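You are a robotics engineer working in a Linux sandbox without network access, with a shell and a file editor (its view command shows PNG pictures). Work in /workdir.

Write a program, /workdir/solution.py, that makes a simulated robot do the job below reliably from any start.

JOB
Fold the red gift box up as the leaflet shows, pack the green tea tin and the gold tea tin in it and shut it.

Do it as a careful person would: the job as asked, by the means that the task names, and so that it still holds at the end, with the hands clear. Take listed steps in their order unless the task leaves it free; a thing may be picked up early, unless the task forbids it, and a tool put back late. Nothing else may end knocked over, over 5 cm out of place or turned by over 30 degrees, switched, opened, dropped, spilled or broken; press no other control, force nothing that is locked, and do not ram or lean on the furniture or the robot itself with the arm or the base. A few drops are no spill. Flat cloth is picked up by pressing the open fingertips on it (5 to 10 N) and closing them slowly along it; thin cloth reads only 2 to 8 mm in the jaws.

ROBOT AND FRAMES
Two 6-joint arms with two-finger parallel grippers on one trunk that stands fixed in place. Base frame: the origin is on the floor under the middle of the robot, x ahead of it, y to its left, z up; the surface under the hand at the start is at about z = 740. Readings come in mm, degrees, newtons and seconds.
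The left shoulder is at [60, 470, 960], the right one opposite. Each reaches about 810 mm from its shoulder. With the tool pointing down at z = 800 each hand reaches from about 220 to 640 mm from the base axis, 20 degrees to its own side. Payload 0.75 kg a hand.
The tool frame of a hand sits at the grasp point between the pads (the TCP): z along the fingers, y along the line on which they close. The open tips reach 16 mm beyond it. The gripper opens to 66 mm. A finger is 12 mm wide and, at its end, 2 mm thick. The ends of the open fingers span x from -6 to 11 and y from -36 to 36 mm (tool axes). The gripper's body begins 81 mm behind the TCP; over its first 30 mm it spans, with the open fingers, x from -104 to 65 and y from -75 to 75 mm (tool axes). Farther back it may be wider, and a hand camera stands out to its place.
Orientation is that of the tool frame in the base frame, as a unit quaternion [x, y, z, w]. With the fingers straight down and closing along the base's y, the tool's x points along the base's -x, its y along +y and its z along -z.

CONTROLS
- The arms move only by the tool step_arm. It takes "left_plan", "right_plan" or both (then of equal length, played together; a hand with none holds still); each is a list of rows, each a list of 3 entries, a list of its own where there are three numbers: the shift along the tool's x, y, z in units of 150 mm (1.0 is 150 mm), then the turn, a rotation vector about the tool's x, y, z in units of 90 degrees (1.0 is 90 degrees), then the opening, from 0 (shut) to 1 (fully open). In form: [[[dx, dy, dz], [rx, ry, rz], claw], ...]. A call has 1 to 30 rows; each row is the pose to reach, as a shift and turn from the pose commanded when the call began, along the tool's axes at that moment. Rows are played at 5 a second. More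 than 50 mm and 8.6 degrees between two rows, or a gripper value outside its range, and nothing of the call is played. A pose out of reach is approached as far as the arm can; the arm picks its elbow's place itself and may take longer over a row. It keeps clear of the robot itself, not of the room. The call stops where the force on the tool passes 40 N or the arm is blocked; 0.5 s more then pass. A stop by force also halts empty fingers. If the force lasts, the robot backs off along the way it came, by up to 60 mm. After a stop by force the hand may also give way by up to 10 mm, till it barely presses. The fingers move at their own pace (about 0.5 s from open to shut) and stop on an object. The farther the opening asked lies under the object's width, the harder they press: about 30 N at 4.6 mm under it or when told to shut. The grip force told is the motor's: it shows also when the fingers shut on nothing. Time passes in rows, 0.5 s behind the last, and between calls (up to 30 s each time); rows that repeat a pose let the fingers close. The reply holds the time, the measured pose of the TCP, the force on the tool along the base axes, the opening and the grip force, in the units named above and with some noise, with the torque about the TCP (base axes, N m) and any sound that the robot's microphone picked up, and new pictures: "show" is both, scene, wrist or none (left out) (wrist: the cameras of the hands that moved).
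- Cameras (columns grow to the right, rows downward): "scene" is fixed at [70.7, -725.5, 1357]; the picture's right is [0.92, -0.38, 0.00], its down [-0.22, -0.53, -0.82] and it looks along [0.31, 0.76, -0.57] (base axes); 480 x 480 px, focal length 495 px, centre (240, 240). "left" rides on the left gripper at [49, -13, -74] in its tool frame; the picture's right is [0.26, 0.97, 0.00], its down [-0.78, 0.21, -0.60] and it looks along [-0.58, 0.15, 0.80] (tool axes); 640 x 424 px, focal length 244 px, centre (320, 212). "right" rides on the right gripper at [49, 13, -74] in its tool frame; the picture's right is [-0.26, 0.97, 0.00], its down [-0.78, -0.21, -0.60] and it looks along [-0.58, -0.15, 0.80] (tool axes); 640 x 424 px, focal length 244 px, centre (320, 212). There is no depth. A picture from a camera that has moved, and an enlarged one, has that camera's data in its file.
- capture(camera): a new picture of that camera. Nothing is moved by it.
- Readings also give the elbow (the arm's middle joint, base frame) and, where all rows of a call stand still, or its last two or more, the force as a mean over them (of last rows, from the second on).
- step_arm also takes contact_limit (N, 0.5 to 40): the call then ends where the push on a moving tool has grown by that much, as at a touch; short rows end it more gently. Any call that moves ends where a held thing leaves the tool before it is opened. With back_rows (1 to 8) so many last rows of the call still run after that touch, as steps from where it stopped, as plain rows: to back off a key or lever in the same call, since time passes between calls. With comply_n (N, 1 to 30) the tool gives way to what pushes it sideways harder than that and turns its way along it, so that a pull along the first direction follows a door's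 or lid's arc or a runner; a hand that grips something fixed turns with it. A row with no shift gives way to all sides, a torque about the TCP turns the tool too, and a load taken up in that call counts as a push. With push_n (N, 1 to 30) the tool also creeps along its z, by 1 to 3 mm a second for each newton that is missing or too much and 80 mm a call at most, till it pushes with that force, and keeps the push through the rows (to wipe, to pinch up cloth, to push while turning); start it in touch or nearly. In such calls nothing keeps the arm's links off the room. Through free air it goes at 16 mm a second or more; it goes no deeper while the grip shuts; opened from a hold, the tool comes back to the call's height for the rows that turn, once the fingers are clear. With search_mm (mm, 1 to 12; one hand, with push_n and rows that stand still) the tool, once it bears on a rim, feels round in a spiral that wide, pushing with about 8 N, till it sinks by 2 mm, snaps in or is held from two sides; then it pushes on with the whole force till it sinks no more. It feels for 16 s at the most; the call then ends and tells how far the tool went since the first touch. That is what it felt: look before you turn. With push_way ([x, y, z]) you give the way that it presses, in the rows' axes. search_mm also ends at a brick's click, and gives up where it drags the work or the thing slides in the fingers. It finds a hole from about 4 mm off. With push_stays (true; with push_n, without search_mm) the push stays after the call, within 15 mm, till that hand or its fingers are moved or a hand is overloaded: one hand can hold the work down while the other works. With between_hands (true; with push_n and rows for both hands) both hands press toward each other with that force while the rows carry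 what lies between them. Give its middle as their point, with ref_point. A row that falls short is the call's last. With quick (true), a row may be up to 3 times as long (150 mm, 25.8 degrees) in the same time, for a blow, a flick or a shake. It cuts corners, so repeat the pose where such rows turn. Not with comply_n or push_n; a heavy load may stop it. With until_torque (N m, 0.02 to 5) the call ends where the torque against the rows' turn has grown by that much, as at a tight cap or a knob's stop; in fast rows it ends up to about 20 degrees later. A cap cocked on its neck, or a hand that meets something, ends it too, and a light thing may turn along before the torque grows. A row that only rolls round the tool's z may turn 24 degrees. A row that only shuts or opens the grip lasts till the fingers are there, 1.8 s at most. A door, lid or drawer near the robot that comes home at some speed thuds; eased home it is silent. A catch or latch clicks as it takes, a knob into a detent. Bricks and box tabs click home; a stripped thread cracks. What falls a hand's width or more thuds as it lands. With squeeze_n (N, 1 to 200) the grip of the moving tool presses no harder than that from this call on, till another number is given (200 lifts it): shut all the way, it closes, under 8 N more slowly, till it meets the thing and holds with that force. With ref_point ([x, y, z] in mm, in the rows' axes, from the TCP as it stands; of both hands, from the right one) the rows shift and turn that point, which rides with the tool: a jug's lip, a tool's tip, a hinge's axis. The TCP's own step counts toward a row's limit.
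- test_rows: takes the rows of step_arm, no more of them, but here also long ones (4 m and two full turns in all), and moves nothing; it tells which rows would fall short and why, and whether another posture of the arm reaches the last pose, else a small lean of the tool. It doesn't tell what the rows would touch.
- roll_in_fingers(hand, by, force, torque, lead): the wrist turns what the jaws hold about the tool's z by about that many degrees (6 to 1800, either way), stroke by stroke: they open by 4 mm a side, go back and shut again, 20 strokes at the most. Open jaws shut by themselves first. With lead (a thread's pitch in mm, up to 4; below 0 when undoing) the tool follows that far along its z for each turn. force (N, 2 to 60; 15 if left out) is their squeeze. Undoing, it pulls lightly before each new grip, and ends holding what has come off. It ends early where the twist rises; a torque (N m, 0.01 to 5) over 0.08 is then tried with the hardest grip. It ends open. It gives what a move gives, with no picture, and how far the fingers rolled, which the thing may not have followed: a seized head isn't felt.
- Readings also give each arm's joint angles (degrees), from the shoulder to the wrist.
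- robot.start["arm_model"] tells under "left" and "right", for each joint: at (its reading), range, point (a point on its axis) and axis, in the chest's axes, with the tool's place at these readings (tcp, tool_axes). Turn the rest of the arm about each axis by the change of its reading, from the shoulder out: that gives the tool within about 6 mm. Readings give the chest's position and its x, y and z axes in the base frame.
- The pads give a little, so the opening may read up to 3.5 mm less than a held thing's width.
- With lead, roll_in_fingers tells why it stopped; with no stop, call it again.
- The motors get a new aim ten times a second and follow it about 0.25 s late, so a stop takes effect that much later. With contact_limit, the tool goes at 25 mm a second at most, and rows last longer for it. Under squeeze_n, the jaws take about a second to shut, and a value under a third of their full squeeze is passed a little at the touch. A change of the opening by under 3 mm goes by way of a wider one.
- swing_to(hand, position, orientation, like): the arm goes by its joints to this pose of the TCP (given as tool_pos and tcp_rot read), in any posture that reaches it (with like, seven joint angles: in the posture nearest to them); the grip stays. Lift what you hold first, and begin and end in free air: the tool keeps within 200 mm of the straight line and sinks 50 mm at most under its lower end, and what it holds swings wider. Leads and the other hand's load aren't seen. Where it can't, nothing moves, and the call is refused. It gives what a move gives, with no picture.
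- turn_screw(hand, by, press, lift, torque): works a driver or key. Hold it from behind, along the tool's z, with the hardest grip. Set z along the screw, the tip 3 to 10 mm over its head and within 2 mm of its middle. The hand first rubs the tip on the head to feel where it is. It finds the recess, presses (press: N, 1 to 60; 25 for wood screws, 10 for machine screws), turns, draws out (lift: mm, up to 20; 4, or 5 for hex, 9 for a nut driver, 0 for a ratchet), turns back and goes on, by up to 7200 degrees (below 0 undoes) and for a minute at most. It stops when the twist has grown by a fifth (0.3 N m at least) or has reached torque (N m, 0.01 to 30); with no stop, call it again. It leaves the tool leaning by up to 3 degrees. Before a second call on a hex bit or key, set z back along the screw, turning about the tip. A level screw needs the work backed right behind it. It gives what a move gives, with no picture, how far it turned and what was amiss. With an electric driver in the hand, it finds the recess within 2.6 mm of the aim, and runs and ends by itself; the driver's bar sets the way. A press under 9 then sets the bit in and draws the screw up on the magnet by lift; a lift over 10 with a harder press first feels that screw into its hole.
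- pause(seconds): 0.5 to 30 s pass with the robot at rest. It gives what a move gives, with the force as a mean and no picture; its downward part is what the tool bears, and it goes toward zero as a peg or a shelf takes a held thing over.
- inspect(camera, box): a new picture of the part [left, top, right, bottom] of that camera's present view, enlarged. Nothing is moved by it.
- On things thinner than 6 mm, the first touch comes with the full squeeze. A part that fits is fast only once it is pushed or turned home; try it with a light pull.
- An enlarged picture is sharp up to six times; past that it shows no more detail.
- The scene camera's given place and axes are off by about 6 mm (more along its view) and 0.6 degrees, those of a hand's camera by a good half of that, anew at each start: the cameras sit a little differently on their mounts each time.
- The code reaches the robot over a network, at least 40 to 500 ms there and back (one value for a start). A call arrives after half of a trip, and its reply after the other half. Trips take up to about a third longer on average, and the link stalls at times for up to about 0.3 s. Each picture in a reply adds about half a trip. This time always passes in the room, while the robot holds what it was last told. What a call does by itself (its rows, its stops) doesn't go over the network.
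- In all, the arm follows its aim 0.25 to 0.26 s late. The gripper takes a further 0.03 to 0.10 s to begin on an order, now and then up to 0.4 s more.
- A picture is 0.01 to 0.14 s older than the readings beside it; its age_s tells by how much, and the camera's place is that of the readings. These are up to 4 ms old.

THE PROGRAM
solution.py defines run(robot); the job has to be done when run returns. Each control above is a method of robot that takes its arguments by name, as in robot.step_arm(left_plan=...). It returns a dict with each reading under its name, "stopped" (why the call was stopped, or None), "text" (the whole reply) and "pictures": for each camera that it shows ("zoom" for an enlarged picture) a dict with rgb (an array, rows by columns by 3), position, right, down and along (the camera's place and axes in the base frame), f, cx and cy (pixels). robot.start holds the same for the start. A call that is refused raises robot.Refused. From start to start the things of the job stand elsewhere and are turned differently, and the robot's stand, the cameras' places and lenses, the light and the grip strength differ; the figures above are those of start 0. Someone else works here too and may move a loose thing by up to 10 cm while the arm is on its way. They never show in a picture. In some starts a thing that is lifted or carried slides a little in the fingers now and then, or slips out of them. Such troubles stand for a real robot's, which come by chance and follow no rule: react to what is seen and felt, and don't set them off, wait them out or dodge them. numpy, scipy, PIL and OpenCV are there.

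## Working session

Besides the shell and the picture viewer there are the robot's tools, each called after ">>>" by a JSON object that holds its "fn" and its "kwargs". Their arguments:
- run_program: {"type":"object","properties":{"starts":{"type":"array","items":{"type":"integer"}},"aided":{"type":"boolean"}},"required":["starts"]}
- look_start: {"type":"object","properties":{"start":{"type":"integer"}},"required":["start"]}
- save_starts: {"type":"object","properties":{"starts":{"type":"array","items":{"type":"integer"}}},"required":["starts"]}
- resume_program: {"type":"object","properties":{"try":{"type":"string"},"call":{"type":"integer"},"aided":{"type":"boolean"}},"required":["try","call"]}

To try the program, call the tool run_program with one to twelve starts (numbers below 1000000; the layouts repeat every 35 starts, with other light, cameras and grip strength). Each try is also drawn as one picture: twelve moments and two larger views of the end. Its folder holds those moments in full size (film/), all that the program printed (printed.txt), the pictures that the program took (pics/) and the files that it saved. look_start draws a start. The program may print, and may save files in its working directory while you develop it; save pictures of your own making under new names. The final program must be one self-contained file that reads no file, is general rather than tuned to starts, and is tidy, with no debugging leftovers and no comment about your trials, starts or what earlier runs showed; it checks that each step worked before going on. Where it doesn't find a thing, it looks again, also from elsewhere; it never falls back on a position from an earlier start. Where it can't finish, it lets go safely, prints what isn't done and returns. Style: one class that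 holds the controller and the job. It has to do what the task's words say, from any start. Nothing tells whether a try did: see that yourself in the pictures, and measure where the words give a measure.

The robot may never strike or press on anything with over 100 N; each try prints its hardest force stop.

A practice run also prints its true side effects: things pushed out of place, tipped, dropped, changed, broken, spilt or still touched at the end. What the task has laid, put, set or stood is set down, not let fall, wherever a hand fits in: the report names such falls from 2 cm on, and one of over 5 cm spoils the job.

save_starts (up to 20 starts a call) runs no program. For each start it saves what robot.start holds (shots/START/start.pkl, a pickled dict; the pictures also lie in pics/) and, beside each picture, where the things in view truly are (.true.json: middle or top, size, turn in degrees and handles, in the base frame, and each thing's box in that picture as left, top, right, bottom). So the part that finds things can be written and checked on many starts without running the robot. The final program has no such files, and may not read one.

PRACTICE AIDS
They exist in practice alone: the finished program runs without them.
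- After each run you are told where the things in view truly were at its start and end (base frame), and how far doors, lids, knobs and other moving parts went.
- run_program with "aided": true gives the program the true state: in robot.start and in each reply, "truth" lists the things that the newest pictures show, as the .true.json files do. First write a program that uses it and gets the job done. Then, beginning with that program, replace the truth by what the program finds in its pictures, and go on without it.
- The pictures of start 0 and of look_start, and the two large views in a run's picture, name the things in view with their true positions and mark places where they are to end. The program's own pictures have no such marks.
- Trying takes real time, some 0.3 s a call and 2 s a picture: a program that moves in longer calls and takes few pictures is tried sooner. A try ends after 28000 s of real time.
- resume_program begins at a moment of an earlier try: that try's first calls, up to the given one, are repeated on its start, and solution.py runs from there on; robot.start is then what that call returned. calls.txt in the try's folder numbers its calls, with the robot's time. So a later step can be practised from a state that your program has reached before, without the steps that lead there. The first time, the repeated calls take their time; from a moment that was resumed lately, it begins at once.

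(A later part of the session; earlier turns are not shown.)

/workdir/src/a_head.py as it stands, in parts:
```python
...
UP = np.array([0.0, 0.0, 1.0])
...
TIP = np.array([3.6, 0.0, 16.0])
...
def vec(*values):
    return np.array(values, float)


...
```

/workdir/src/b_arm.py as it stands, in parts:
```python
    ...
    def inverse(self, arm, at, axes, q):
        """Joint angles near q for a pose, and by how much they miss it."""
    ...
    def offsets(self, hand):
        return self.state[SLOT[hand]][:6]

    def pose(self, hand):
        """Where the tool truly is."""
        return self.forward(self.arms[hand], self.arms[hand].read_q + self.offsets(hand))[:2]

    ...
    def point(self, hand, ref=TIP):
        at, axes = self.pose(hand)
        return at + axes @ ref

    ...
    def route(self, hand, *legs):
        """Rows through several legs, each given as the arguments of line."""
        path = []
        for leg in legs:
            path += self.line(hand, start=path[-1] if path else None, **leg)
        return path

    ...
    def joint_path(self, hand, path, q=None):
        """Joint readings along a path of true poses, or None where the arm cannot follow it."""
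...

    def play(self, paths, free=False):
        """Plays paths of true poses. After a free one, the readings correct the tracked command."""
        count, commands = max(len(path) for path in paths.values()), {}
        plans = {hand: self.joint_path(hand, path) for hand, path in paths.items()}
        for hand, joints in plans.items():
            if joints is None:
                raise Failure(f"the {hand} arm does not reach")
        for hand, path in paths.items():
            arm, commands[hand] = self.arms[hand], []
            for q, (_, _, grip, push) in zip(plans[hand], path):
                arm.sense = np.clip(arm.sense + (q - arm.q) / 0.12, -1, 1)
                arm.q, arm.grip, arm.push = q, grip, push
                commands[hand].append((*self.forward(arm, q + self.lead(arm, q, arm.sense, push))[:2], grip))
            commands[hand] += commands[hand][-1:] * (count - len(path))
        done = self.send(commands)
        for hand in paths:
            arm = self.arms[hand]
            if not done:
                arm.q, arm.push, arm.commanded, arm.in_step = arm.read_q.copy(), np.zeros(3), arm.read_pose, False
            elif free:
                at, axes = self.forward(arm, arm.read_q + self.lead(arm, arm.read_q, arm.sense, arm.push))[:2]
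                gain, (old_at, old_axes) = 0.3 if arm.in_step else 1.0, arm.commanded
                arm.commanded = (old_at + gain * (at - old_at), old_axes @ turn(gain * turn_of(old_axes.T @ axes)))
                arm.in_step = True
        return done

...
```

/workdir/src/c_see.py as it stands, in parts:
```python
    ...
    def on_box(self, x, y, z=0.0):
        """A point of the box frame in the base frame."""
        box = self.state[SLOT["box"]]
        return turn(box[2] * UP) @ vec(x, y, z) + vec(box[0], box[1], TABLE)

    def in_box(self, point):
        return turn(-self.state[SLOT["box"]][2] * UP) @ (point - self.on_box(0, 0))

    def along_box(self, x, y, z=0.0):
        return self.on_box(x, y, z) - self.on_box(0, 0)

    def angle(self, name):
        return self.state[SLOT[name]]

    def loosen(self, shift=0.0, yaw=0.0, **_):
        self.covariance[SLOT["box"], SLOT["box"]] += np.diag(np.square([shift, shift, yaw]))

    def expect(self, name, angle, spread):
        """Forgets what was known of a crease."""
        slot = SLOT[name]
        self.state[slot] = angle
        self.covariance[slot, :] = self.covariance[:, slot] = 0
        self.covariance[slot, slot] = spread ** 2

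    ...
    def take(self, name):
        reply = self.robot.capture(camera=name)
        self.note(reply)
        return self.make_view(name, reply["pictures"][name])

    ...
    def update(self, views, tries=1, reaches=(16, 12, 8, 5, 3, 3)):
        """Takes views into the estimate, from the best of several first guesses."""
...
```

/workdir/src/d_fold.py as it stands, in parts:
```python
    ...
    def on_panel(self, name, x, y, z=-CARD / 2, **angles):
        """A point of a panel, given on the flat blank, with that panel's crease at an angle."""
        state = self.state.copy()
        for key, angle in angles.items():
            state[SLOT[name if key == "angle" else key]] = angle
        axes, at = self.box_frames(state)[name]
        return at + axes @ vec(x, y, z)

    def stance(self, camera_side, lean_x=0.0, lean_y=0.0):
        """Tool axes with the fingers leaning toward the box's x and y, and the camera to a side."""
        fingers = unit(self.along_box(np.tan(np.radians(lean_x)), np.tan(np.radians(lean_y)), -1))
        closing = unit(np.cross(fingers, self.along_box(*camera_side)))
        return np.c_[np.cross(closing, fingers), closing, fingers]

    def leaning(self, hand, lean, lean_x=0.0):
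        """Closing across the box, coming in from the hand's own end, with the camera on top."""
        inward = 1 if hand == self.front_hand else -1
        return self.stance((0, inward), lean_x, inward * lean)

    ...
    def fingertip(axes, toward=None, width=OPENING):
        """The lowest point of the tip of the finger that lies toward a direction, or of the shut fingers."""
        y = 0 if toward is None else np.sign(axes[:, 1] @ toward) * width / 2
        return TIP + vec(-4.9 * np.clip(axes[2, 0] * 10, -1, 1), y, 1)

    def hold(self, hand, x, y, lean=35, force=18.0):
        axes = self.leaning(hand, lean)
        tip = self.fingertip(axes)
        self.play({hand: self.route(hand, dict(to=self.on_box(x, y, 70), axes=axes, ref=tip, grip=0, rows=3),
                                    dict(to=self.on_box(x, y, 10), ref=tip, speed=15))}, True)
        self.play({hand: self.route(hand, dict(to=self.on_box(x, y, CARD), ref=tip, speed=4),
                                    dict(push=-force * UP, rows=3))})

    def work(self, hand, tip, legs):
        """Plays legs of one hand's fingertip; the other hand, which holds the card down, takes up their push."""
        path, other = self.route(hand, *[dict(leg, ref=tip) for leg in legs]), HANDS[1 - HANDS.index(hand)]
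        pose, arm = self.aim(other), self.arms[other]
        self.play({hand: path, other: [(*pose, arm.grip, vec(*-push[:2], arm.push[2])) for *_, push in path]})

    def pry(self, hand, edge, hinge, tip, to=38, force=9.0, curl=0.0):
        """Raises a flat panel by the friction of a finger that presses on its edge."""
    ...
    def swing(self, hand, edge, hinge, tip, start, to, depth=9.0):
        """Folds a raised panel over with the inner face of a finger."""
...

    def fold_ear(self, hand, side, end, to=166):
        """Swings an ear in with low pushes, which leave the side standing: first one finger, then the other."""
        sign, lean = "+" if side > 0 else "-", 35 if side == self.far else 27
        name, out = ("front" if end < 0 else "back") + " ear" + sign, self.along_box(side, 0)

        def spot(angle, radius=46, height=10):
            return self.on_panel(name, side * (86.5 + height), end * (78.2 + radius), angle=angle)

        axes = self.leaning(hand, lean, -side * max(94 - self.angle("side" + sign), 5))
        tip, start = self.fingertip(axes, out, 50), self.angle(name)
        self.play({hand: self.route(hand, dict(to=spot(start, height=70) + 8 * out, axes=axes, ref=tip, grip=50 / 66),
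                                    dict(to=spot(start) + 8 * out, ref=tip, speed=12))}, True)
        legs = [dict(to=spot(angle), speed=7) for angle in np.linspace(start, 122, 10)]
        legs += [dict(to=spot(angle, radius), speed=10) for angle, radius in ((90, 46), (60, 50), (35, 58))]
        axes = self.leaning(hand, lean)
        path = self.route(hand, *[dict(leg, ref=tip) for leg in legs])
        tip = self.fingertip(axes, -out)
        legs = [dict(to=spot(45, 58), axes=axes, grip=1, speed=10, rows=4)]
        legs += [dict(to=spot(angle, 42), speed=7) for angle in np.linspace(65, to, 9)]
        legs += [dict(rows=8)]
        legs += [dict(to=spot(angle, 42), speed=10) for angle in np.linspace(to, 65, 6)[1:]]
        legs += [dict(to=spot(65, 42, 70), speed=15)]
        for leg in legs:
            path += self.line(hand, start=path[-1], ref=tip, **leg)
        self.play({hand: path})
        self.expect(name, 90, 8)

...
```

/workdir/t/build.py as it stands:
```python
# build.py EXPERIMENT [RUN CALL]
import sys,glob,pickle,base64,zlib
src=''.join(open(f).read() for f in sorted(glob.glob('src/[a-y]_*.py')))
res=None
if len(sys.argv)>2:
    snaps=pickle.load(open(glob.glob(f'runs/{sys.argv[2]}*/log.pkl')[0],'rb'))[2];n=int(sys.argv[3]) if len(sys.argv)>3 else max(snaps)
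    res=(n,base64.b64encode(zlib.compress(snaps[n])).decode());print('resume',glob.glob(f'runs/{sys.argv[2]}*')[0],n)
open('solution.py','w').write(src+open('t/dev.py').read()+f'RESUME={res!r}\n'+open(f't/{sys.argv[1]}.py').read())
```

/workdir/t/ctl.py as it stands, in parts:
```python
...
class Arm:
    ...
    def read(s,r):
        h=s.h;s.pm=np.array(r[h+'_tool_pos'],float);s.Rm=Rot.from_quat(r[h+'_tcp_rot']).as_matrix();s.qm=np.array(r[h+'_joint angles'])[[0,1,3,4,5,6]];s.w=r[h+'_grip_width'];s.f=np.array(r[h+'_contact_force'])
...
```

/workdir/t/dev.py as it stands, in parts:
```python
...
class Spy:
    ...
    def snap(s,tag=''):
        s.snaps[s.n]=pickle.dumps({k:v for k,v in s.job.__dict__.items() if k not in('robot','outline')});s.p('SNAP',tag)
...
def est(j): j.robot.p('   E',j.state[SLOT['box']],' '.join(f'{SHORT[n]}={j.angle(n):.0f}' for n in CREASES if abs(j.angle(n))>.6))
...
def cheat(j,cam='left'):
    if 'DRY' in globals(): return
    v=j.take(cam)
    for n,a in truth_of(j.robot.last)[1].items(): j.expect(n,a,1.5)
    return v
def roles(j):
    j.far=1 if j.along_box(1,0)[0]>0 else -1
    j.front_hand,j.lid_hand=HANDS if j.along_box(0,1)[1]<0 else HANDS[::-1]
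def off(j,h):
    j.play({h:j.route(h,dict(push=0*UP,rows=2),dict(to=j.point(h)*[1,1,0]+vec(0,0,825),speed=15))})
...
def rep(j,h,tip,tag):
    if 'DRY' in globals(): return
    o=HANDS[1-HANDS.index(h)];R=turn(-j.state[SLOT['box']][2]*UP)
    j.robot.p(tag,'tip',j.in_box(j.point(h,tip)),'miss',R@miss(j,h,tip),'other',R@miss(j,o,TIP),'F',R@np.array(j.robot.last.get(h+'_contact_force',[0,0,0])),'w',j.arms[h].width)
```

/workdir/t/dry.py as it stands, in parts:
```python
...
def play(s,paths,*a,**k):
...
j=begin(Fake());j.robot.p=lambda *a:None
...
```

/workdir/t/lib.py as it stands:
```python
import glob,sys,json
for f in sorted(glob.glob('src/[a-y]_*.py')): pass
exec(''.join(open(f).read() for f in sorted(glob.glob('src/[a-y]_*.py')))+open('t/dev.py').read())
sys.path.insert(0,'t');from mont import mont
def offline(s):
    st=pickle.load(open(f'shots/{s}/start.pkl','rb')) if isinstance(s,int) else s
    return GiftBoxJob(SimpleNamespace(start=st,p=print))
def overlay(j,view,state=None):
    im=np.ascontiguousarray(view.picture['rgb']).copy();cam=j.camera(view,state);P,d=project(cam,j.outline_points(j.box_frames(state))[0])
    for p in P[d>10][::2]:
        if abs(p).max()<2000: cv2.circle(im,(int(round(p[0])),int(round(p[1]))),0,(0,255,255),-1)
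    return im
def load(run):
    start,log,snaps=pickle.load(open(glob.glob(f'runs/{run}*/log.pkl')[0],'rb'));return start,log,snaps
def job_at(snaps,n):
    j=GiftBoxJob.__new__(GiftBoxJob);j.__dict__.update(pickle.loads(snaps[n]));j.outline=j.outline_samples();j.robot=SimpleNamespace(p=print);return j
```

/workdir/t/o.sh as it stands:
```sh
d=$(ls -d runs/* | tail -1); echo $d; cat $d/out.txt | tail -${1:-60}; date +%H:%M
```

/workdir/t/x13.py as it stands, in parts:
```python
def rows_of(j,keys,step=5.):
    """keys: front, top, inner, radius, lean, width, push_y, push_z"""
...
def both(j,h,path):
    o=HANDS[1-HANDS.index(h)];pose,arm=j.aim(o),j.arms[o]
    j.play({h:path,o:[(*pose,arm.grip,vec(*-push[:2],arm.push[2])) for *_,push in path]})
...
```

```bash
cd /workdir; sh t/o.sh 40
```

```text
runs/027_start4
[95] under tip [  -2.2 -191.     2.1] miss [-2.3 -5.  -0.9] other [-2.7  0.7  1. ] F [  9.2 -13.5  15.1] w 0.2
[96] roll tip [  -1.4 -156.4   64.7] miss [-1.4 -0.5  0.3] other [-2.6  0.8  1. ] F [ 1.8 -4.4 -5.1] w 0.2
[97]    T [432.0, 26.0, -180.0, 0] s+=68 s-=69 fe+=91 fe-=89 be+=92 be-=88 front=24 top=18 inner=21
[98] roll tip [  2.1 -59.2  88.1] miss [2.1 7.6 3.7] other [-2.6  0.6  1. ] F [-1.6  0.4  5. ] w 59.9
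[99]    T [432.0, 26.0, -180.0, 0] s+=68 s-=69 fe+=104 fe-=105 be+=92 be-=88 front=95 top=12 inner=14
[99] SNAP 
[100] roll tip [  2.6 -43.3  64.5] miss [2.6 5.3 3.1] other [-2.6  0.6  1. ] F [ 4.7 -5.3 12.3] w 47.0
[101]    T [432.0, 26.0, -180.0, 0] s+=70 s-=69 fe+=135 fe-=137 be+=92 be-=88 front=102 top=42 inner=22
[102] roll tip [  2.  -41.2  61.1] miss [ 2.   9.4 15.6] other [-2.9  0.8  0.8] F [ 13.8 -14.1  30.2] w 38.3
[103]    T [432.0, 26.0, -180.0, 0] s+=70 s-=72 fe+=144 fe-=143 be+=92 be-=88 front=103 top=46 inner=21
[104]   > stops so far: 1, the hardest at 40 N
[104]   > stopped in row 4 (left hand): the force on the tool passed its limit at 40 N (the readings are from after the stop); the commanded pose is now the measured one
[104] roll tip [ -0.1 -46.3  58.6] miss [-0.  0.  0.] other [ 0.  0. -0.] F [-7.8  3.7  1.9] w 30.4
[105]    T [432.0, 26.0, -180.0, 0] s+=66 s-=66 fe+=149 fe-=149 be+=92 be-=88 front=106 top=48 inner=17
[106]   > stops so far: 1, the hardest at 40 N
[106] roll tip [ -1.3 -52.6  52.9] miss [-1.3 20.9 27.4] other [ 1.2 -4.   0.9] F [ 6.4 -6.3 20.5] w 8.9
[107]    T [432.0, 26.0, 180.0, 0] s+=59 s-=58 fe+=155 fe-=155 be+=92 be-=88 front=112 top=65 inner=12
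[108]   > stops so far: 1, the hardest at 40 N
[109]    T [429.0, 27.0, 180.0, 0] s+=64 s-=63 fe+=94 fe-=93 be+=92 be-=88 front=64 top=44 inner=9
[109] SNAP 
[109] SNAP end
18:04
```

```bash
cd /workdir
cat > t/x14.py <<'E'
def side(j,s,to,wait):
    h=j.front_hand;Y=-40
    A=j.leaning(h,42 if s==j.far else 34,-4*s);tip=j.fingertip(A,j.along_box(s,0))
    j.play({h:j.route(h,dict(to=j.point(h)*[1,1,0]+vec(0,0,825)),dict(to=j.on_box(146*s,Y,75),axes=A,ref=tip,grip=1),dict(to=j.on_box(146*s,Y,25),ref=tip))},True)
    j.loosen(3,1);j.update([cheat(j)])
    j.pry(h,j.on_box(139.7*s,Y),j.on_box(86.5*s,Y),tip);j.loosen(2,1);j.update([cheat(j)]);est(j)
    tip=j.fingertip(A,j.along_box(s,0),33);j.go(h,j.on_box(149*s,Y,35),ref=tip,grip=.5,rows=2)
    j.swing(h,j.on_box(139.7*s,Y),j.on_box(86.5*s,Y),tip,12,to);rep(j,h,tip,'peak');cheat(j);j.robot.pause(seconds=wait);cheat(j)
    j.work(h,tip,[dict(to=j.on_box(76*s,Y,47),push=0*UP,speed=10),dict(to=j.on_box(98*s,Y,55),speed=10),dict(to=j.on_box(100*s,Y,75))]);cheat(j);j.robot.snap()
def ear(self,hand,side,end,to=166):
        sign, lean = "+" if side > 0 else "-", 35 if side == self.far else 28
        name, out = ("front" if end < 0 else "back") + " ear" + sign, self.along_box(side, 0)
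        def spot(angle, radius=46, height=10):
            return self.on_panel(name, side * (86.5 + height), end * (78.2 + radius), angle=angle)
        axes = self.leaning(hand, lean, -side * max(94 - self.angle("side" + sign), 5))
        tip, start = self.fingertip(axes, out, 50), self.angle(name)
        self.play({hand: self.route(hand, dict(to=spot(start, height=70) + 8 * out, axes=axes, ref=tip, grip=50 / 66),
                                    dict(to=spot(start) + 8 * out, ref=tip, speed=12))}, True)
        axes = self.leaning(hand, lean)
        def go(legs,look=True):
            self.play({hand:self.route(hand,*[dict(leg,ref=tip) for leg in legs])})
            if look: rep(self,hand,tip,'ear');self.take(hand)
        go([dict(to=spot(angle), speed=7) for angle in np.linspace(start, 50, 5)]+[dict(to=spot(70),axes=axes,speed=7)]+[dict(to=spot(angle), speed=7) for angle in (85,100,112)])
        go([dict(to=spot(angle, radius), speed=10) for angle, radius in ((85, 46), (55, 50), (32, 58))],False)
        tip = self.fingertip(axes, -out)
        go([dict(to=spot(40, 58), axes=axes, grip=1, speed=10, rows=4)]+[dict(to=spot(angle, 42), speed=7) for angle in np.linspace(60, 115, 5)])
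        go([dict(to=spot(angle, 42), speed=7) for angle in np.linspace(128, to, 4)])
        go([dict(to=spot(angle, 42), speed=10) for angle in np.linspace(to, 65, 6)[1:]]+[dict(to=spot(65, 42, 70), speed=15)],False)
        cheat(self,hand)
def experiment(j):
    roles(j);F,L=j.front_hand,j.lid_hand;j.hold(L,0,-36,40)
    side(j,j.far,142,30);side(j,-j.far,142,15)
    j.go(L,j.on_box(0,-30,20),push=0*UP,rows=3);j.hold(L,0,20,38);j.robot.snap()
    for s in(j.far,-j.far): ear(j,F,s,-1)
E
python3 t/build.py x14 008 9 && python3 t/dry.py
```

```text
resume runs/008_start4 9
['swing:638', 'side:754'] q5=35 el=51 {'hands': -2}
['side:755', 'experiment:778'] q5=35 el=64 {'hands': 2}
['swing:638', 'side:754'] q5=19 el=64 {'hands': -3}
['side:755', 'experiment:778'] q5=26 el=64 {'hands': 1}
['ear:763', 'experiment:780'] q5=99 el=999 {'l floor finger': 0, 'l floor rail': 2, 'l floor cam': 0, 'l floor wrist': 5, 'l front ear+ wrist': 1, 'l front ear- finger': 0, 'l front finger': 0, 'l front rail': 0, 'l front cam': 0, 'l front wrist': 0, 'l top finger': 1, 'l top rail': 0, 'l top wrist': 0, 'l inner finger': 1, 'l inner rail': 0, 'l inner stalk': 0, 'l inner wrist': 0, 'l table rail': -96}
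DRY FAIL the left arm does not reach
   experiment for s in(j.far,-j.far): ear(j,F,s,-1)
   ear self.play({hand: self.route(hand, dict(to=spot(start, height=70) + 8 * out, axes=axes, ref=tip, grip=50 / 66),
   play def mirror_x(outline):
   play raise Failure(f"the {hand} arm does not reach")
```

>>> {"fn": "resume_program", "kwargs": {"try": "runs/008_start4", "call": 9, "aided": true}}

```text
start 4: the program ran to its end; ended at 152 s after 47 calls; force stops 0; side effects: gift box is still touched; picture: runs/028_start4/film.png
truly, at the start (base frame, mm): red gift box middle [423.0, 35.0, 741.0], turned 180.0 degrees; green tea tin middle [471.0, 379.0, 750.0], turned 92.0 degrees; red gift box inside top [423.0, 33.0, 743.0], turned 180.0 degrees; gold tea tin middle [509.0, -359.0, 750.0], turned -59.0 degrees; red gift box right back ear middle [310.0, -73.0, 741.0], turned to 0.0 degrees (shut 90.0, open 0.0); red gift box wall top middle [423.0, 173.0, 741.0], turned to -0.0 degrees (shut 90.0, open 0.0); red gift box inner wall middle [424.0, 202.0, 741.0], turned to -0.0 degrees (shut 90.0, open 0.0); red gift box right lid wing middle [320.0, -180.0, 741.0], turned to 0.0 degrees (shut 90.0, open 0.0); red gift box front wall middle [423.0, 143.0, 741.0], turned to -0.0 degrees (shut 90.0, open 0.0); red gift box right front ear middle [310.0, 142.0, 741.0], turned to -0.0 degrees (shut 90.0, open 0.0); red gift box back wall middle [423.0, -74.0, 741.0], turned to -0.0 degrees (shut 90.0, open 0.0); red gift box lid middle [423.0, -177.0, 741.0], turned to 0.0 degrees (shut 90.0, open 0.0); red gift box right side middle [310.0, 35.0, 741.0], turned to -0.0 degrees (shut 90.0, open 0.0); red gift box left front ear middle [536.0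, 142.0, 741.0], turned to -0.0 degrees (shut 90.0, open 0.0); red gift box lid flap middle [422.0, -275.0, 741.0], turned to 0.0 degrees (shut 90.0, open 0.0); red gift box left lid wing middle [525.0, -180.0, 741.0], turned to 0.0 degrees (shut 90.0, open 0.0)
truly, at the end (base frame, mm): red gift box middle [425.0, 33.0, 741.0], turned -179.0 degrees; green tea tin middle [471.0, 379.0, 750.0], turned 92.0 degrees; red gift box inside top [425.0, 31.0, 743.0], turned -179.0 degrees; gold tea tin middle [509.0, -359.0, 750.0], turned -59.0 degrees; red gift box right front ear middle [360.0, 114.0, 774.0], turned to 83.1 degrees (shut 90.0, open 0.0); red gift box back wall middle [426.0, -75.0, 741.0], turned to 0.1 degrees (shut 90.0, open 0.0); red gift box left side middle [519.0, 34.0, 767.0], turned to 74.9 degrees (shut 90.0, open 0.0); red gift box right side middle [332.0, 32.0, 767.0], turned to 75.6 degrees (shut 90.0, open 0.0); red gift box left front ear middle [490.0, 115.0, 775.0], turned to 84.0 degrees (shut 90.0, open 0.0); red gift box front wall middle [424.0, 141.0, 742.0], turned to 0.0 degrees (shut 90.0, open 0.0); red gift box right back ear middle [333.0, -76.0, 767.0], turned to -0.3 degrees (shut 90.0, open 0.0); red gift box left back ear middle [520.0, -74.0, 767.0], turned to -1.1 degrees (shut 90.0, open 0.0); red gift box wall top middle [424.0, 171.0, 742.0], turned to -0.0 degrees (shut 90.0, open 0.0); red gift box inner wall middle [423.0, 201.0, 742.0], turned to -0.0 degrees (shut 90.0, open 0.0); red gift box lid middle [427.0, -178.0, 742.0], turned to -0.1 degrees (shut 90.0, open 0.0); red gift box left lid wing middle [530.0, -181.0, 742.0], turned to 0.0 degrees (shut 90.0, open 0.0)
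truly, parts that move: red gift box right back ear turns from 90 (shut) to 0 (open) degrees: 0 at the start, -14.4 to 0 on the way, -0.3 at the end; red gift box wall top turns from 90 (shut) to 0 (open) degrees: -0 at the start, -0 to -0 on the way, -0 at the end; red gift box inner wall turns from 90 (shut) to 0 (open) degrees: -0 at the start, -0 to -0 on the way, -0 at the end; red gift box right lid wing turns from 90 (shut) to 0 (open) degrees: 0 at the start, 0 to 0 on the way, 0 at the end; red gift box front wall turns from 90 (shut) to 0 (open) degrees: -0 at the start, -0 to -0 on the way, 0 at the end; red gift box right front ear turns from 90 (shut) to 0 (open) degrees: -0 at the start, -14.4 to 161 on the way, 83.1 at the end; red gift box back wall turns from 90 (shut) to 0 (open) degrees: -0 at the start, -0 to 0.1 on the way, 0.1 at the end; red gift box lid turns from 90 (shut) to 0 (open) degrees: 0 at the start, -0.1 to 0 on the way, -0.1 at the end
```

```bash
cd /workdir; sh t/o.sh 60
```

```text
runs/028_start4
[13]    T [424.0, 36.0, 180.0, 0] 
[15]    T [424.0, 36.0, -180.0, 0] s-=12
[15]    E [425.6  37.1 179.9] s-=12
[17] peak tip [-55.4 -38.9  35.4] miss [-2.9  1.1  5.6] other [-0.9 -0.6 -0.2] F [-14.    5.9  -1.1] w 33.5
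[18]    T [424.0, 36.0, -180.0, 0] s-=135 fe-=-2 be-=-2
[20]    T [424.0, 36.0, -180.0, 0] s-=136 fe-=-3 be-=-3
[22]    T [424.0, 36.0, -180.0, 0] s-=81 fe-=-1 be-=-1
[22] SNAP 
[24]    T [424.0, 36.0, -180.0, 0] s-=81 fe-=-1 be-=-1
[26]    T [424.0, 37.0, 180.0, 0] s+=9 s-=81 fe-=-1 be-=-1
[26]    E [425.3  36.9 179.4] s+=9 s-=81 fe-=-1 be-=-1
[28] peak tip [ 52.8 -38.5  32.2] miss [0.3 1.5 2.5] other [-1.8 -0.1 -0.1] F [11.4 -7.4 10.9] w 33.7
[29]    T [426.0, 36.0, -179.0, 0] s+=139 s-=81 fe+=-7 fe-=-1 be+=-7 be-=-1
[31]    T [426.0, 36.0, -179.0, 0] s+=142 s-=81 fe+=-14 fe-=-1 be+=-14 be-=-1
[33]    T [426.0, 36.0, -179.0, 0] s+=84 s-=81 fe-=-1 be-=-1
[33] SNAP 
[36] SNAP 
[38] ear tip [-44.2 -62.   17.3] miss [ 1.3  0.2 -0.9] other [-1.  -0.3  0.1] F [ 8.4 -6.6  3.5] w 49.9
[39]    T [425.0, 33.0, -179.0, 0] s+=84 s-=78 fe-=117 be-=-1
[41] ear tip [-49.5 -62.2  16.5] miss [ 0.4 -0.4 -1. ] other [-1.  -0.3  0.1] F [11.4 -7.4  3.5] w 66.1
[42]    T [425.0, 33.0, -179.0, 0] s+=84 s-=78 fe-=118 be-=-1
[43] ear tip [-75.  -37.2  11.6] miss [ 1.7  0.6 -1.6] other [-1.1 -0.3  0.1] F [14.2 -7.5  4.2] w 66.1
[44]    T [425.0, 33.0, -179.0, 0] s+=84 s-=77 fe-=162 be-=-1
[46]    T [425.0, 33.0, -179.0, 0] s+=84 s-=75 fe-=84 be-=-1
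[48] ear tip [ 42.5 -63.3  15.5] miss [-2.1 -1.1 -0.2] other [-1.  -0.6  0.2] F [ 7.3 -6.3  3. ] w 50.1
[49]    T [425.0, 33.0, -179.0, 0] s+=83 s-=75 fe+=115 fe-=84 be-=-1
[51] ear tip [ 46.4 -63.6  15.5] miss [-2.6 -1.9  0.2] other [-1.1 -0.6  0.2] F [ 6.  -6.7  3.9] w 66.2
[52]    T [425.0, 33.0, -179.0, 0] s+=82 s-=75 fe+=115 fe-=84 be-=-1
[53] ear tip [ 73.5 -39.7  13.4] miss [-2.6 -1.8  0.9] other [-1.1 -0.6  0.2] F [-7.3  6.7 -5.8] w 66.2
[54]    T [425.0, 33.0, -179.0, 0] s+=76 s-=75 fe+=161 fe-=84 be-=-1
[56]    T [425.0, 33.0, -179.0, 0] s+=76 s-=75 fe+=83 fe-=84 be-=-1
[56] SNAP end
18:11
```

```bash
cd /workdir
python3 - <<'E'
s=open('src/d_fold.py').read()
i=s.index('    def fold_ear(')
s=s[:i]+'''    def fold_ear(self, hand, side, end, to=168):
        """Swings an ear in with low pushes, which leave the side standing: first one finger, then the other."""
        sign, lean = "+" if side > 0 else "-", 35 if side == self.far else 28
        name, out = ("front" if end < 0 else "back") + " ear" + sign, self.along_box(side, 0)

        def spot(angle, radius=46, height=10):
            return self.on_panel(name, side * (86.5 + height), end * (78.2 + radius), angle=angle)

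        axes = self.leaning(hand, lean, -side * np.clip(94 - self.angle("side" + sign), 5, 25))
        tip, start = self.fingertip(axes, out, 50), self.angle(name)
        self.play({hand: self.route(hand, dict(to=spot(start, height=70) + 8 * out, axes=axes, ref=tip, grip=50 / 66),
                                    dict(to=spot(start) + 8 * out, ref=tip, speed=12))}, True)
        axes = self.leaning(hand, lean)
        legs = [dict(to=spot(angle), speed=7) for angle in np.linspace(start, 50, 5)]
        legs += [dict(to=spot(angle), axes=axes, speed=7) for angle in (70, 85, 100, 112)]
        legs += [dict(to=spot(angle, radius), speed=10) for angle, radius in ((85, 46), (55, 50), (32, 58))]
        legs = [dict(leg, ref=tip) for leg in legs]
        inner = [dict(to=spot(40, 58), grip=1, speed=10, rows=4)]
        inner += [dict(to=spot(angle, 42), speed=7) for angle in np.linspace(60, to, 9)]
        inner += [dict(rows=10)]
        inner += [dict(to=spot(angle, 42), speed=10) for angle in np.linspace(to, 65, 6)[1:]]
        inner += [dict(to=spot(65, 42, 70), speed=15)]
        self.play({hand: self.route(hand, *legs, *[dict(leg, ref=self.fingertip(axes, -out)) for leg in inner])})
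        self.expect(name, 90, 8)

    def right_side(self, hand, side):
        """Presses a side that leans out upright again."""
        axes, y = self.leaning(hand, 30), -45 if hand == self.front_hand else 45
        tip = self.fingertip(axes, self.along_box(side, 0))
        self.play({hand: self.route(hand, dict(to=self.on_box(112 * side, y, 75), axes=axes, ref=tip, grip=1),
                                    dict(to=self.on_box(112 * side, y, 40), ref=tip, speed=15))}, True)
        self.work(hand, tip, [dict(to=self.on_box(86 * side, y, 40), speed=6, push=self.along_box(-3 * side, 0)),
                              dict(rows=10), dict(to=self.on_box(104 * side, y, 40), speed=8, push=0 * UP),
                              dict(to=self.on_box(104 * side, y, 75))])
'''
open('src/d_fold.py','w').write(s)
s=open('t/x13.py').read()
open('t/r1.py','w').write(s[:s.index('def experiment')])
E
cat t/r1.py > t/x15.py; cat >> t/x15.py <<'E'
def experiment(j):
    roles(j);F,L=j.front_hand,j.lid_hand
    off(j,L);j.go(L,j.on_box(0,60,90));j.loosen(5,2);j.update([cheat(j,L)]);est(j)
    j.hold(F,0,10,22)
    for s in(j.far,-j.far): j.fold_ear(L,s,1)
    cheat(j,L);off(j,F);j.go(F,j.on_box(0,-70,90));j.hold(L,0,32,24,20);j.loosen(5,2);j.update([cheat(j,F)]);est(j);j.robot.snap()
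    for s in(j.far,-j.far): j.right_side(F,s)
    A=j.stance((-j.far,0),0,6);o=j.along_box(0,-1);tip=j.fingertip(A,o)
    j.play({F:j.route(F,dict(to=j.on_box(0,-198,80),axes=A,ref=tip,grip=1),dict(to=j.on_box(0,-198,25),ref=tip))},True)
    j.loosen(3,1);j.update([cheat(j,F)]);est(j)
    j.pry(F,j.on_box(0,-193.3),j.on_box(0,-138),tip,55,8,0);cheat(j,F);j.robot.snap()
    A=j.stance((-j.far,0),0,42);tip=j.fingertip(A)
    j.play({F:j.route(F,dict(to=j.on_box(0,-210,50),axes=A,ref=tip,grip=0),dict(to=j.on_box(0,-205,10),ref=tip,speed=12))},True)
    j.play({F:j.route(F,dict(to=j.on_box(0,-201,3),ref=tip,speed=4),dict(to=j.on_box(0,-186,3),ref=tip,speed=5))});rep(j,F,tip,'under')
    K=[(0,3,4,44,42,0,0,0),(6,9,16,44,42,0,1,1),(25,13,24,42,42,0,1,1),(45,15,28,36,42,0,1,1),(62,15,28,32,42,0,1,1),(78,15,28,32,42,0,1,0),(78,15,28,32,42,60,1,0),
       (82,26,36,32,42,53,0,-3),(84,34,45,32,42,48,0,-5),(85,42,54,32,38,46,0,-6),(86,56,68,32,25,38,0,-8),(88,72,80,32,10,24,0,-7),(90,90,90,32,0,6,0,-5)]
    for a,b in((0,6),(6,8),(8,9),(9,10),(10,11),(11,12)):
        path,tip=rows_of(j,K[a:b+1]);both(j,F,path);rep(j,F,tip,'roll');cheat(j,F)
        if b==6:j.robot.snap()
    j.play({F:j.route(F,dict(grip=.5,rows=3,push=0*UP),dict(to=j.on_box(0,-78,100)))});cheat(j,F)
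    j.robot.snap()
E
python3 t/build.py x15 028 56 && python3 t/dry.py
```

```text
resume runs/028_start4 56
['fold_ear:662', 'experiment:772'] q5=37 el=39 {'r back ear- finger': 1}
['fold_ear:650', 'experiment:772'] q5=3 el=74 {}
['fold_ear:662', 'experiment:772'] q5=3 el=85 {'r back ear+ finger': 3}
['both:767', 'experiment:785'] q5=43 el=68 {'hands': 2}
['experiment:787'] q5=61 el=72 {'hands': 2}
dry ok 27 calls 108.8 s
```

>>> {"fn": "resume_program", "kwargs": {"try": "runs/028_start4", "call": 56, "aided": true}}

```text
start 4: the program ran to its end; ended at 162 s after 6 calls; force stops 0; side effects: gift box is still touched; picture: runs/029_start4/film.png
truly, at the start (base frame, mm): red gift box middle [423.0, 35.0, 741.0], turned 180.0 degrees; green tea tin middle [471.0, 379.0, 750.0], turned 92.0 degrees; red gift box inside top [423.0, 33.0, 743.0], turned 180.0 degrees; gold tea tin middle [509.0, -359.0, 750.0], turned -59.0 degrees; red gift box right back ear middle [310.0, -73.0, 741.0], turned to 0.0 degrees (shut 90.0, open 0.0); red gift box wall top middle [423.0, 173.0, 741.0], turned to -0.0 degrees (shut 90.0, open 0.0); red gift box inner wall middle [424.0, 202.0, 741.0], turned to -0.0 degrees (shut 90.0, open 0.0); red gift box right lid wing middle [320.0, -180.0, 741.0], turned to 0.0 degrees (shut 90.0, open 0.0); red gift box front wall middle [423.0, 143.0, 741.0], turned to -0.0 degrees (shut 90.0, open 0.0); red gift box right front ear middle [310.0, 142.0, 741.0], turned to -0.0 degrees (shut 90.0, open 0.0); red gift box back wall middle [423.0, -74.0, 741.0], turned to -0.0 degrees (shut 90.0, open 0.0); red gift box lid middle [423.0, -177.0, 741.0], turned to 0.0 degrees (shut 90.0, open 0.0); red gift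 box right side middle [310.0, 35.0, 741.0], turned to -0.0 degrees (shut 90.0, open 0.0); red gift box left front ear middle [536.0, 142.0, 741.0], turned to -0.0 degrees (shut 90.0, open 0.0); red gift box lid flap middle [422.0, -275.0, 741.0], turned to 0.0 degrees (shut 90.0, open 0.0); red gift box left lid wing middle [525.0, -180.0, 741.0], turned to 0.0 degrees (shut 90.0, open 0.0)
truly, at the end (base frame, mm): red gift box middle [425.0, 33.0, 741.0], turned -179.0 degrees; green tea tin middle [471.0, 379.0, 750.0], turned 92.0 degrees; red gift box inside top [425.0, 32.0, 743.0], turned -179.0 degrees; gold tea tin middle [509.0, -359.0, 750.0], turned -59.0 degrees; red gift box left back ear middle [521.0, -73.0, 767.0], turned to -1.2 degrees (shut 90.0, open 0.0); red gift box back wall middle [427.0, -75.0, 741.0], turned to 0.1 degrees (shut 90.0, open 0.0); red gift box left lid wing middle [530.0, -180.0, 741.0], turned to 0.0 degrees (shut 90.0, open 0.0); red gift box right side middle [332.0, 32.0, 767.0], turned to 76.2 degrees (shut 90.0, open 0.0); red gift box left side middle [519.0, 35.0, 767.0], turned to 74.5 degrees (shut 90.0, open 0.0); red gift box right front ear middle [360.0, 114.0, 774.0], turned to 82.9 degrees (shut 90.0, open 0.0); red gift box left front ear middle [490.0, 115.0, 775.0], turned to 84.6 degrees (shut 90.0, open 0.0); red gift box front wall middle [424.0, 142.0, 742.0], turned to 0.1 degrees (shut 90.0, open 0.0); red gift box lid middle [428.0, -178.0, 741.0], turned to -0.1 degrees (shut 90.0, open 0.0); red gift box right back ear middle [333.0, -75.0, 767.0], turned to -0.6 degrees (shut 90.0, open 0.0); red gift box wall top middle [424.0, 172.0, 742.0], turned to -0.0 degrees (shut 90.0, open 0.0);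 red gift box inner wall middle [423.0, 201.0, 742.0], turned to -0.0 degrees (shut 90.0, open 0.0)
truly, parts that move: red gift box right back ear turns from 90 (shut) to 0 (open) degrees: 0 at the start, -15 to 0 on the way, -0.6 at the end; red gift box wall top turns from 90 (shut) to 0 (open) degrees: -0 at the start, -0 to -0 on the way, -0 at the end; red gift box inner wall turns from 90 (shut) to 0 (open) degrees: -0 at the start, -0 to -0 on the way, -0 at the end; red gift box right lid wing turns from 90 (shut) to 0 (open) degrees: 0 at the start, 0 to 0 on the way, 0 at the end; red gift box front wall turns from 90 (shut) to 0 (open) degrees: -0 at the start, -0 to 0.1 on the way, 0.1 at the end; red gift box right front ear turns from 90 (shut) to 0 (open) degrees: -0 at the start, -15 to 160.8 on the way, 82.9 at the end; red gift box back wall turns from 90 (shut) to 0 (open) degrees: -0 at the start, -0 to 0.1 on the way, 0.1 at the end; red gift box lid turns from 90 (shut) to 0 (open) degrees: 0 at the start, -0.1 to 0 on the way, -0.1 at the end
```

```bash
cd /workdir; sh t/o.sh 60
```

```text
runs/029_start4
[59]    T [425.0, 33.0, -179.0, 0] s+=76 s-=74 fe+=83 fe-=85 be-=-1
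[59]    E [425.4  32.6 180.5] s+=77 s-=76 fe+=83 fe-=85 be-=-1
[62] Traceback (most recent call last):
  File "solution.py", line 710, in run
    try: experiment(j)
         ~~~~~~~~~~^^^
  File "solution.py", line 772, in experiment
    for s in(j.far,-j.far): j.fold_ear(L,s,1)
                            ~~~~~~~~~~^^^^^^^
  File "solution.py", line 662, in fold_ear
    self.play({hand: self.route(hand, *legs, *[dict(leg, ref=self.fingertip(axes, -out)) for leg in inner])})
    ~~~~~~~~~^^^^^^^^^^^^^^^^^^^^^^^^^^^^^^^^^^^^^^^^^^^^^^^^^^^^^^^^^^^^^^^^^^^^^^^^^^^^^^^^^^^^^^^^^^^^^^^^
  File "solution.py", line 251, in play
    raise Failure(f"the {hand} arm does not reach")
<run_path>.Failure: the right arm does not reach

[62] SNAP end
18:18
```

```bash
cd /workdir; python3 - <<'E'
s=open('src/d_fold.py').read()
s=s.replace('''        axes = self.leaning(hand, lean, -side * np.clip(94 - self.angle("side" + sign), 5, 25))
''','''        axes = self.leaning(hand, lean)
''').replace('''        axes = self.leaning(hand, lean)
        legs = [dict(to=spot(angle), speed=7) for angle in np.linspace(start, 50, 5)]
        legs += [dict(to=spot(angle), axes=axes, speed=7) for angle in (70, 85, 100, 112)]
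''','''        legs = [dict(to=spot(angle), speed=7) for angle in np.linspace(start, 112, 9)]
''')
open('src/d_fold.py','w').write(s)
E
python3 t/build.py x15 028 56 && python3 t/dry.py
```

```text
resume runs/028_start4 56
['both:765', 'experiment:783'] q5=43 el=68 {'hands': 2}
['experiment:785'] q5=61 el=72 {'hands': 2}
dry ok 27 calls 108.0 s
```

>>> {"fn": "resume_program", "kwargs": {"try": "runs/028_start4", "call": 56, "aided": true}}

```text
start 4: the program ran to its end; ended at 162 s after 6 calls; force stops 0; side effects: gift box is still touched; gift box left back ear is still touched; picture: runs/030_start4/film.png
truly, at the start (base frame, mm): red gift box middle [423.0, 35.0, 741.0], turned 180.0 degrees; green tea tin middle [471.0, 379.0, 750.0], turned 92.0 degrees; red gift box inside top [423.0, 33.0, 743.0], turned 180.0 degrees; gold tea tin middle [509.0, -359.0, 750.0], turned -59.0 degrees; red gift box right back ear middle [310.0, -73.0, 741.0], turned to 0.0 degrees (shut 90.0, open 0.0); red gift box wall top middle [423.0, 173.0, 741.0], turned to -0.0 degrees (shut 90.0, open 0.0); red gift box inner wall middle [424.0, 202.0, 741.0], turned to -0.0 degrees (shut 90.0, open 0.0); red gift box right lid wing middle [320.0, -180.0, 741.0], turned to 0.0 degrees (shut 90.0, open 0.0); red gift box front wall middle [423.0, 143.0, 741.0], turned to -0.0 degrees (shut 90.0, open 0.0); red gift box right front ear middle [310.0, 142.0, 741.0], turned to -0.0 degrees (shut 90.0, open 0.0); red gift box back wall middle [423.0, -74.0, 741.0], turned to -0.0 degrees (shut 90.0, open 0.0); red gift box lid middle [423.0, -177.0, 741.0], turned to 0.0 degrees (shut 90.0, open 0.0); red gift box right side middle [310.0, 35.0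, 741.0], turned to -0.0 degrees (shut 90.0, open 0.0); red gift box left front ear middle [536.0, 142.0, 741.0], turned to -0.0 degrees (shut 90.0, open 0.0); red gift box lid flap middle [422.0, -275.0, 741.0], turned to 0.0 degrees (shut 90.0, open 0.0); red gift box left lid wing middle [525.0, -180.0, 741.0], turned to 0.0 degrees (shut 90.0, open 0.0)
truly, at the end (base frame, mm): red gift box middle [426.0, 33.0, 741.0], turned -179.0 degrees; green tea tin middle [471.0, 379.0, 750.0], turned 92.0 degrees; red gift box inside top [426.0, 31.0, 743.0], turned -179.0 degrees; gold tea tin middle [509.0, -359.0, 750.0], turned -59.0 degrees; red gift box left back ear middle [521.0, -74.0, 767.0], turned to -1.2 degrees (shut 90.0, open 0.0); red gift box back wall middle [427.0, -76.0, 741.0], turned to 0.1 degrees (shut 90.0, open 0.0); red gift box left lid wing middle [531.0, -181.0, 741.0], turned to 0.0 degrees (shut 90.0, open 0.0); red gift box right side middle [333.0, 32.0, 767.0], turned to 76.2 degrees (shut 90.0, open 0.0); red gift box left side middle [519.0, 34.0, 767.0], turned to 74.5 degrees (shut 90.0, open 0.0); red gift box right front ear middle [360.0, 114.0, 774.0], turned to 82.9 degrees (shut 90.0, open 0.0); red gift box left front ear middle [490.0, 114.0, 775.0], turned to 84.6 degrees (shut 90.0, open 0.0); red gift box lid middle [428.0, -179.0, 741.0], turned to -0.1 degrees (shut 90.0, open 0.0); red gift box front wall middle [424.0, 141.0, 742.0], turned to 0.1 degrees (shut 90.0, open 0.0); red gift box right back ear middle [334.0, -76.0, 767.0], turned to -0.6 degrees (shut 90.0, open 0.0); red gift box wall top middle [424.0, 171.0, 742.0], turned to -0.0 degrees (shut 90.0, open 0.0); red gift box inner wall middle [423.0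, 200.0, 742.0], turned to -0.0 degrees (shut 90.0, open 0.0)
truly, parts that move: red gift box right back ear turns from 90 (shut) to 0 (open) degrees: 0 at the start, -0.6 to 0 on the way, -0.6 at the end; red gift box wall top turns from 90 (shut) to 0 (open) degrees: -0 at the start, -0 to -0 on the way, -0 at the end; red gift box inner wall turns from 90 (shut) to 0 (open) degrees: -0 at the start, -0 to -0 on the way, -0 at the end; red gift box right lid wing turns from 90 (shut) to 0 (open) degrees: 0 at the start, 0 to 0 on the way, 0 at the end; red gift box front wall turns from 90 (shut) to 0 (open) degrees: -0 at the start, -0 to 0.1 on the way, 0.1 at the end; red gift box right front ear turns from 90 (shut) to 0 (open) degrees: -0 at the start, -0 to 83 on the way, 82.9 at the end; red gift box back wall turns from 90 (shut) to 0 (open) degrees: -0 at the start, -0 to 0.1 on the way, 0.1 at the end; red gift box lid turns from 90 (shut) to 0 (open) degrees: 0 at the start, -0.1 to 0 on the way, -0.1 at the end
```

```bash
cd /workdir; sh t/o.sh 60
```

```text
runs/030_start4
[59]    T [425.0, 33.0, -179.0, 0] s+=76 s-=74 fe+=83 fe-=85 be-=-1
[59]    E [425.5  32.6 180.4] s+=77 s-=76 fe+=83 fe-=85 be-=-1
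[62] Traceback (most recent call last):
  File "solution.py", line 708, in run
    try: experiment(j)
         ~~~~~~~~~~^^^
  File "solution.py", line 770, in experiment
    for s in(j.far,-j.far): j.fold_ear(L,s,1)
                            ~~~~~~~~~~^^^^^^^
  File "solution.py", line 660, in fold_ear
    self.play({hand: self.route(hand, *legs, *[dict(leg, ref=self.fingertip(axes, -out)) for leg in inner])})
    ~~~~~~~~~^^^^^^^^^^^^^^^^^^^^^^^^^^^^^^^^^^^^^^^^^^^^^^^^^^^^^^^^^^^^^^^^^^^^^^^^^^^^^^^^^^^^^^^^^^^^^^^^
  File "solution.py", line 251, in play
    raise Failure(f"the {hand} arm does not reach")
<run_path>.Failure: the right arm does not reach

[62] SNAP end
18:20
```

```bash
cd /workdir; cat > t/q.py <<'E'
exec(open('t/lib.py').read())
st,log,snaps=load('030');j=job_at(snaps,62);a=j.arms['right'];print(a.range,a.q,a.read_q,j.offsets('right'))
def play(paths,free=False):
    for h,p in paths.items():
        q=j.arms[h].q
        for at,ax,*_ in p:
            q,m=j.inverse(j.arms[h],at,ax,q+j.offsets(h));q=q-j.offsets(h)
            if len(p)>20 and (q[2]<45 or m>1):print(q,round(m,1),j.in_box(at))
j.play=play;j.fold_ear('right',j.far,1)
E
python3 t/q.py | head -30
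```

```text
[[-175.  175.]
 [-104.   70.]
 [   2.  178.]
 [-175.  175.]
 [-105.  126.]
 [-175.  175.]] [30.2 50.2 76.4 45.3 43.7 92.2] [30.2 50.4 75.9 45.6 44.2 92.1] [-0.1 -0.2  0.   0.2  0.6 -3.5]
[ 35.8  66.4  41.8  34.6  54.6 112.7] 0.0 [-107.5   47.8   29.2]
[ 35.7  68.3  38.3  33.9  56.1 113.8] 0.0 [-112.    46.1   28.2]
[ 35.7  68.3  38.3  33.9  56.1 113.8] 0.0 [-112.    46.1   28.2]
[ 35.7  68.3  38.3  33.9  56.1 113.8] 0.0 [-112.    46.1   28.2]
[ 35.7  68.3  38.3  33.9  56.1 113.8] 0.0 [-112.    46.1   28.2]
[ 35.7  68.3  38.3  33.9  56.1 113.8] 0.0 [-112.    46.1   28.2]
[ 35.7  68.3  38.3  33.9  56.1 113.8] 0.0 [-112.    46.1   28.2]
[ 35.7  68.3  38.3  33.9  56.1 113.8] 0.0 [-112.    46.1   28.2]
[ 35.7  68.3  38.3  33.9  56.1 113.8] 0.0 [-112.    46.1   28.2]
[ 35.7  68.3  38.3  33.9  56.1 113.8] 0.0 [-112.    46.1   28.2]
[ 35.7  68.3  38.3  33.9  56.1 113.8] 0.0 [-112.    46.1   28.2]
[ 35.7  68.3  38.3  33.9  56.1 113.8] 0.0 [-112.    46.1   28.2]
[ 35.8  65.5  43.6  34.9  53.9 112.1] 0.0 [-105.4   49.2   29.8]
```

```bash
cd /workdir; python3 - <<'E'
s=open('src/b_arm.py').read()
s=s.replace('''    def play(self, paths''','''    def room(self, hand, axes, spots):
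        """How many degrees the joints keep from their limits and the wrist from its straight pose."""
        joints = self.joint_path(hand, [(spot - axes @ TIP, axes) for spot in spots])
        return min(min(70 - q[1], (q[2] - 27) / 2, abs(q[4]) - 8) for q in joints) if joints else -99

    def easiest(self, hand, stances, *spots):
        """The first of several tool axes that leaves the joints enough room, or else the one that leaves most."""
        return max(stances, key=lambda axes: min(self.room(hand, axes, spots), 7))

    def play(self, paths''')
open('src/b_arm.py','w').write(s)
s=open('src/d_fold.py').read()
s=s.replace('''        sign, lean = "+" if side > 0 else "-", 35 if side == self.far else 28
        name, out = ("front" if end < 0 else "back") + " ear" + sign, self.along_box(side, 0)
''','''        name, out = ("front" if end < 0 else "back") + " ear" + "+-"[side < 0], self.along_box(side, 0)
''').replace('''        axes = self.leaning(hand, lean)
        tip, start =''','''        axes = self.easiest(hand, [self.leaning(hand, lean) for lean in (32, 28, 36, 40, 44, 25)],
                            self.on_box(112 * side, 35 * end, 10), self.on_box(15 * side, 70 * end, 10))
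        tip, start =''')
open('src/d_fold.py','w').write(s)
E
python3 t/build.py x15 030 59 2>/dev/null || python3 t/build.py x15 028 56; python3 t/dry.py -v | head -20
```

```text
resume runs/028_start4 56
['off:750', 'experiment:777'] q5=34 el=77 {}
['experiment:777'] q5=39 el=82 {}
['hold:613', 'experiment:778'] q5=36 el=73 {}
['hold:615', 'experiment:778'] q5=44 el=74 {}
['fold_ear:659', 'experiment:779'] q5=41 el=77 {}
['fold_ear:669', 'experiment:779'] q5=37 el=48 {'r back ear- rail': 7}
['fold_ear:659', 'experiment:779'] q5=25 el=77 {}
['fold_ear:669', 'experiment:779'] q5=23 el=88 {}
['off:750', 'experiment:780'] q5=44 el=72 {}
['experiment:780'] q5=48 el=79 {}
['hold:613', 'experiment:780'] q5=32 el=68 {}
['hold:615', 'experiment:780'] q5=43 el=68 {}
['right_side:676', 'experiment:781'] q5=50 el=69 {}
['right_side:678', 'experiment:781'] q5=43 el=68 {}
['right_side:676', 'experiment:781'] q5=30 el=80 {}
['right_side:678', 'experiment:781'] q5=31 el=68 {}
['experiment:783'] q5=38 el=92 {}
['pry:633', 'experiment:785'] q5=43 el=68 {}
['experiment:787'] q5=42 el=100 {}
['experiment:788'] q5=45 el=110 {}
```

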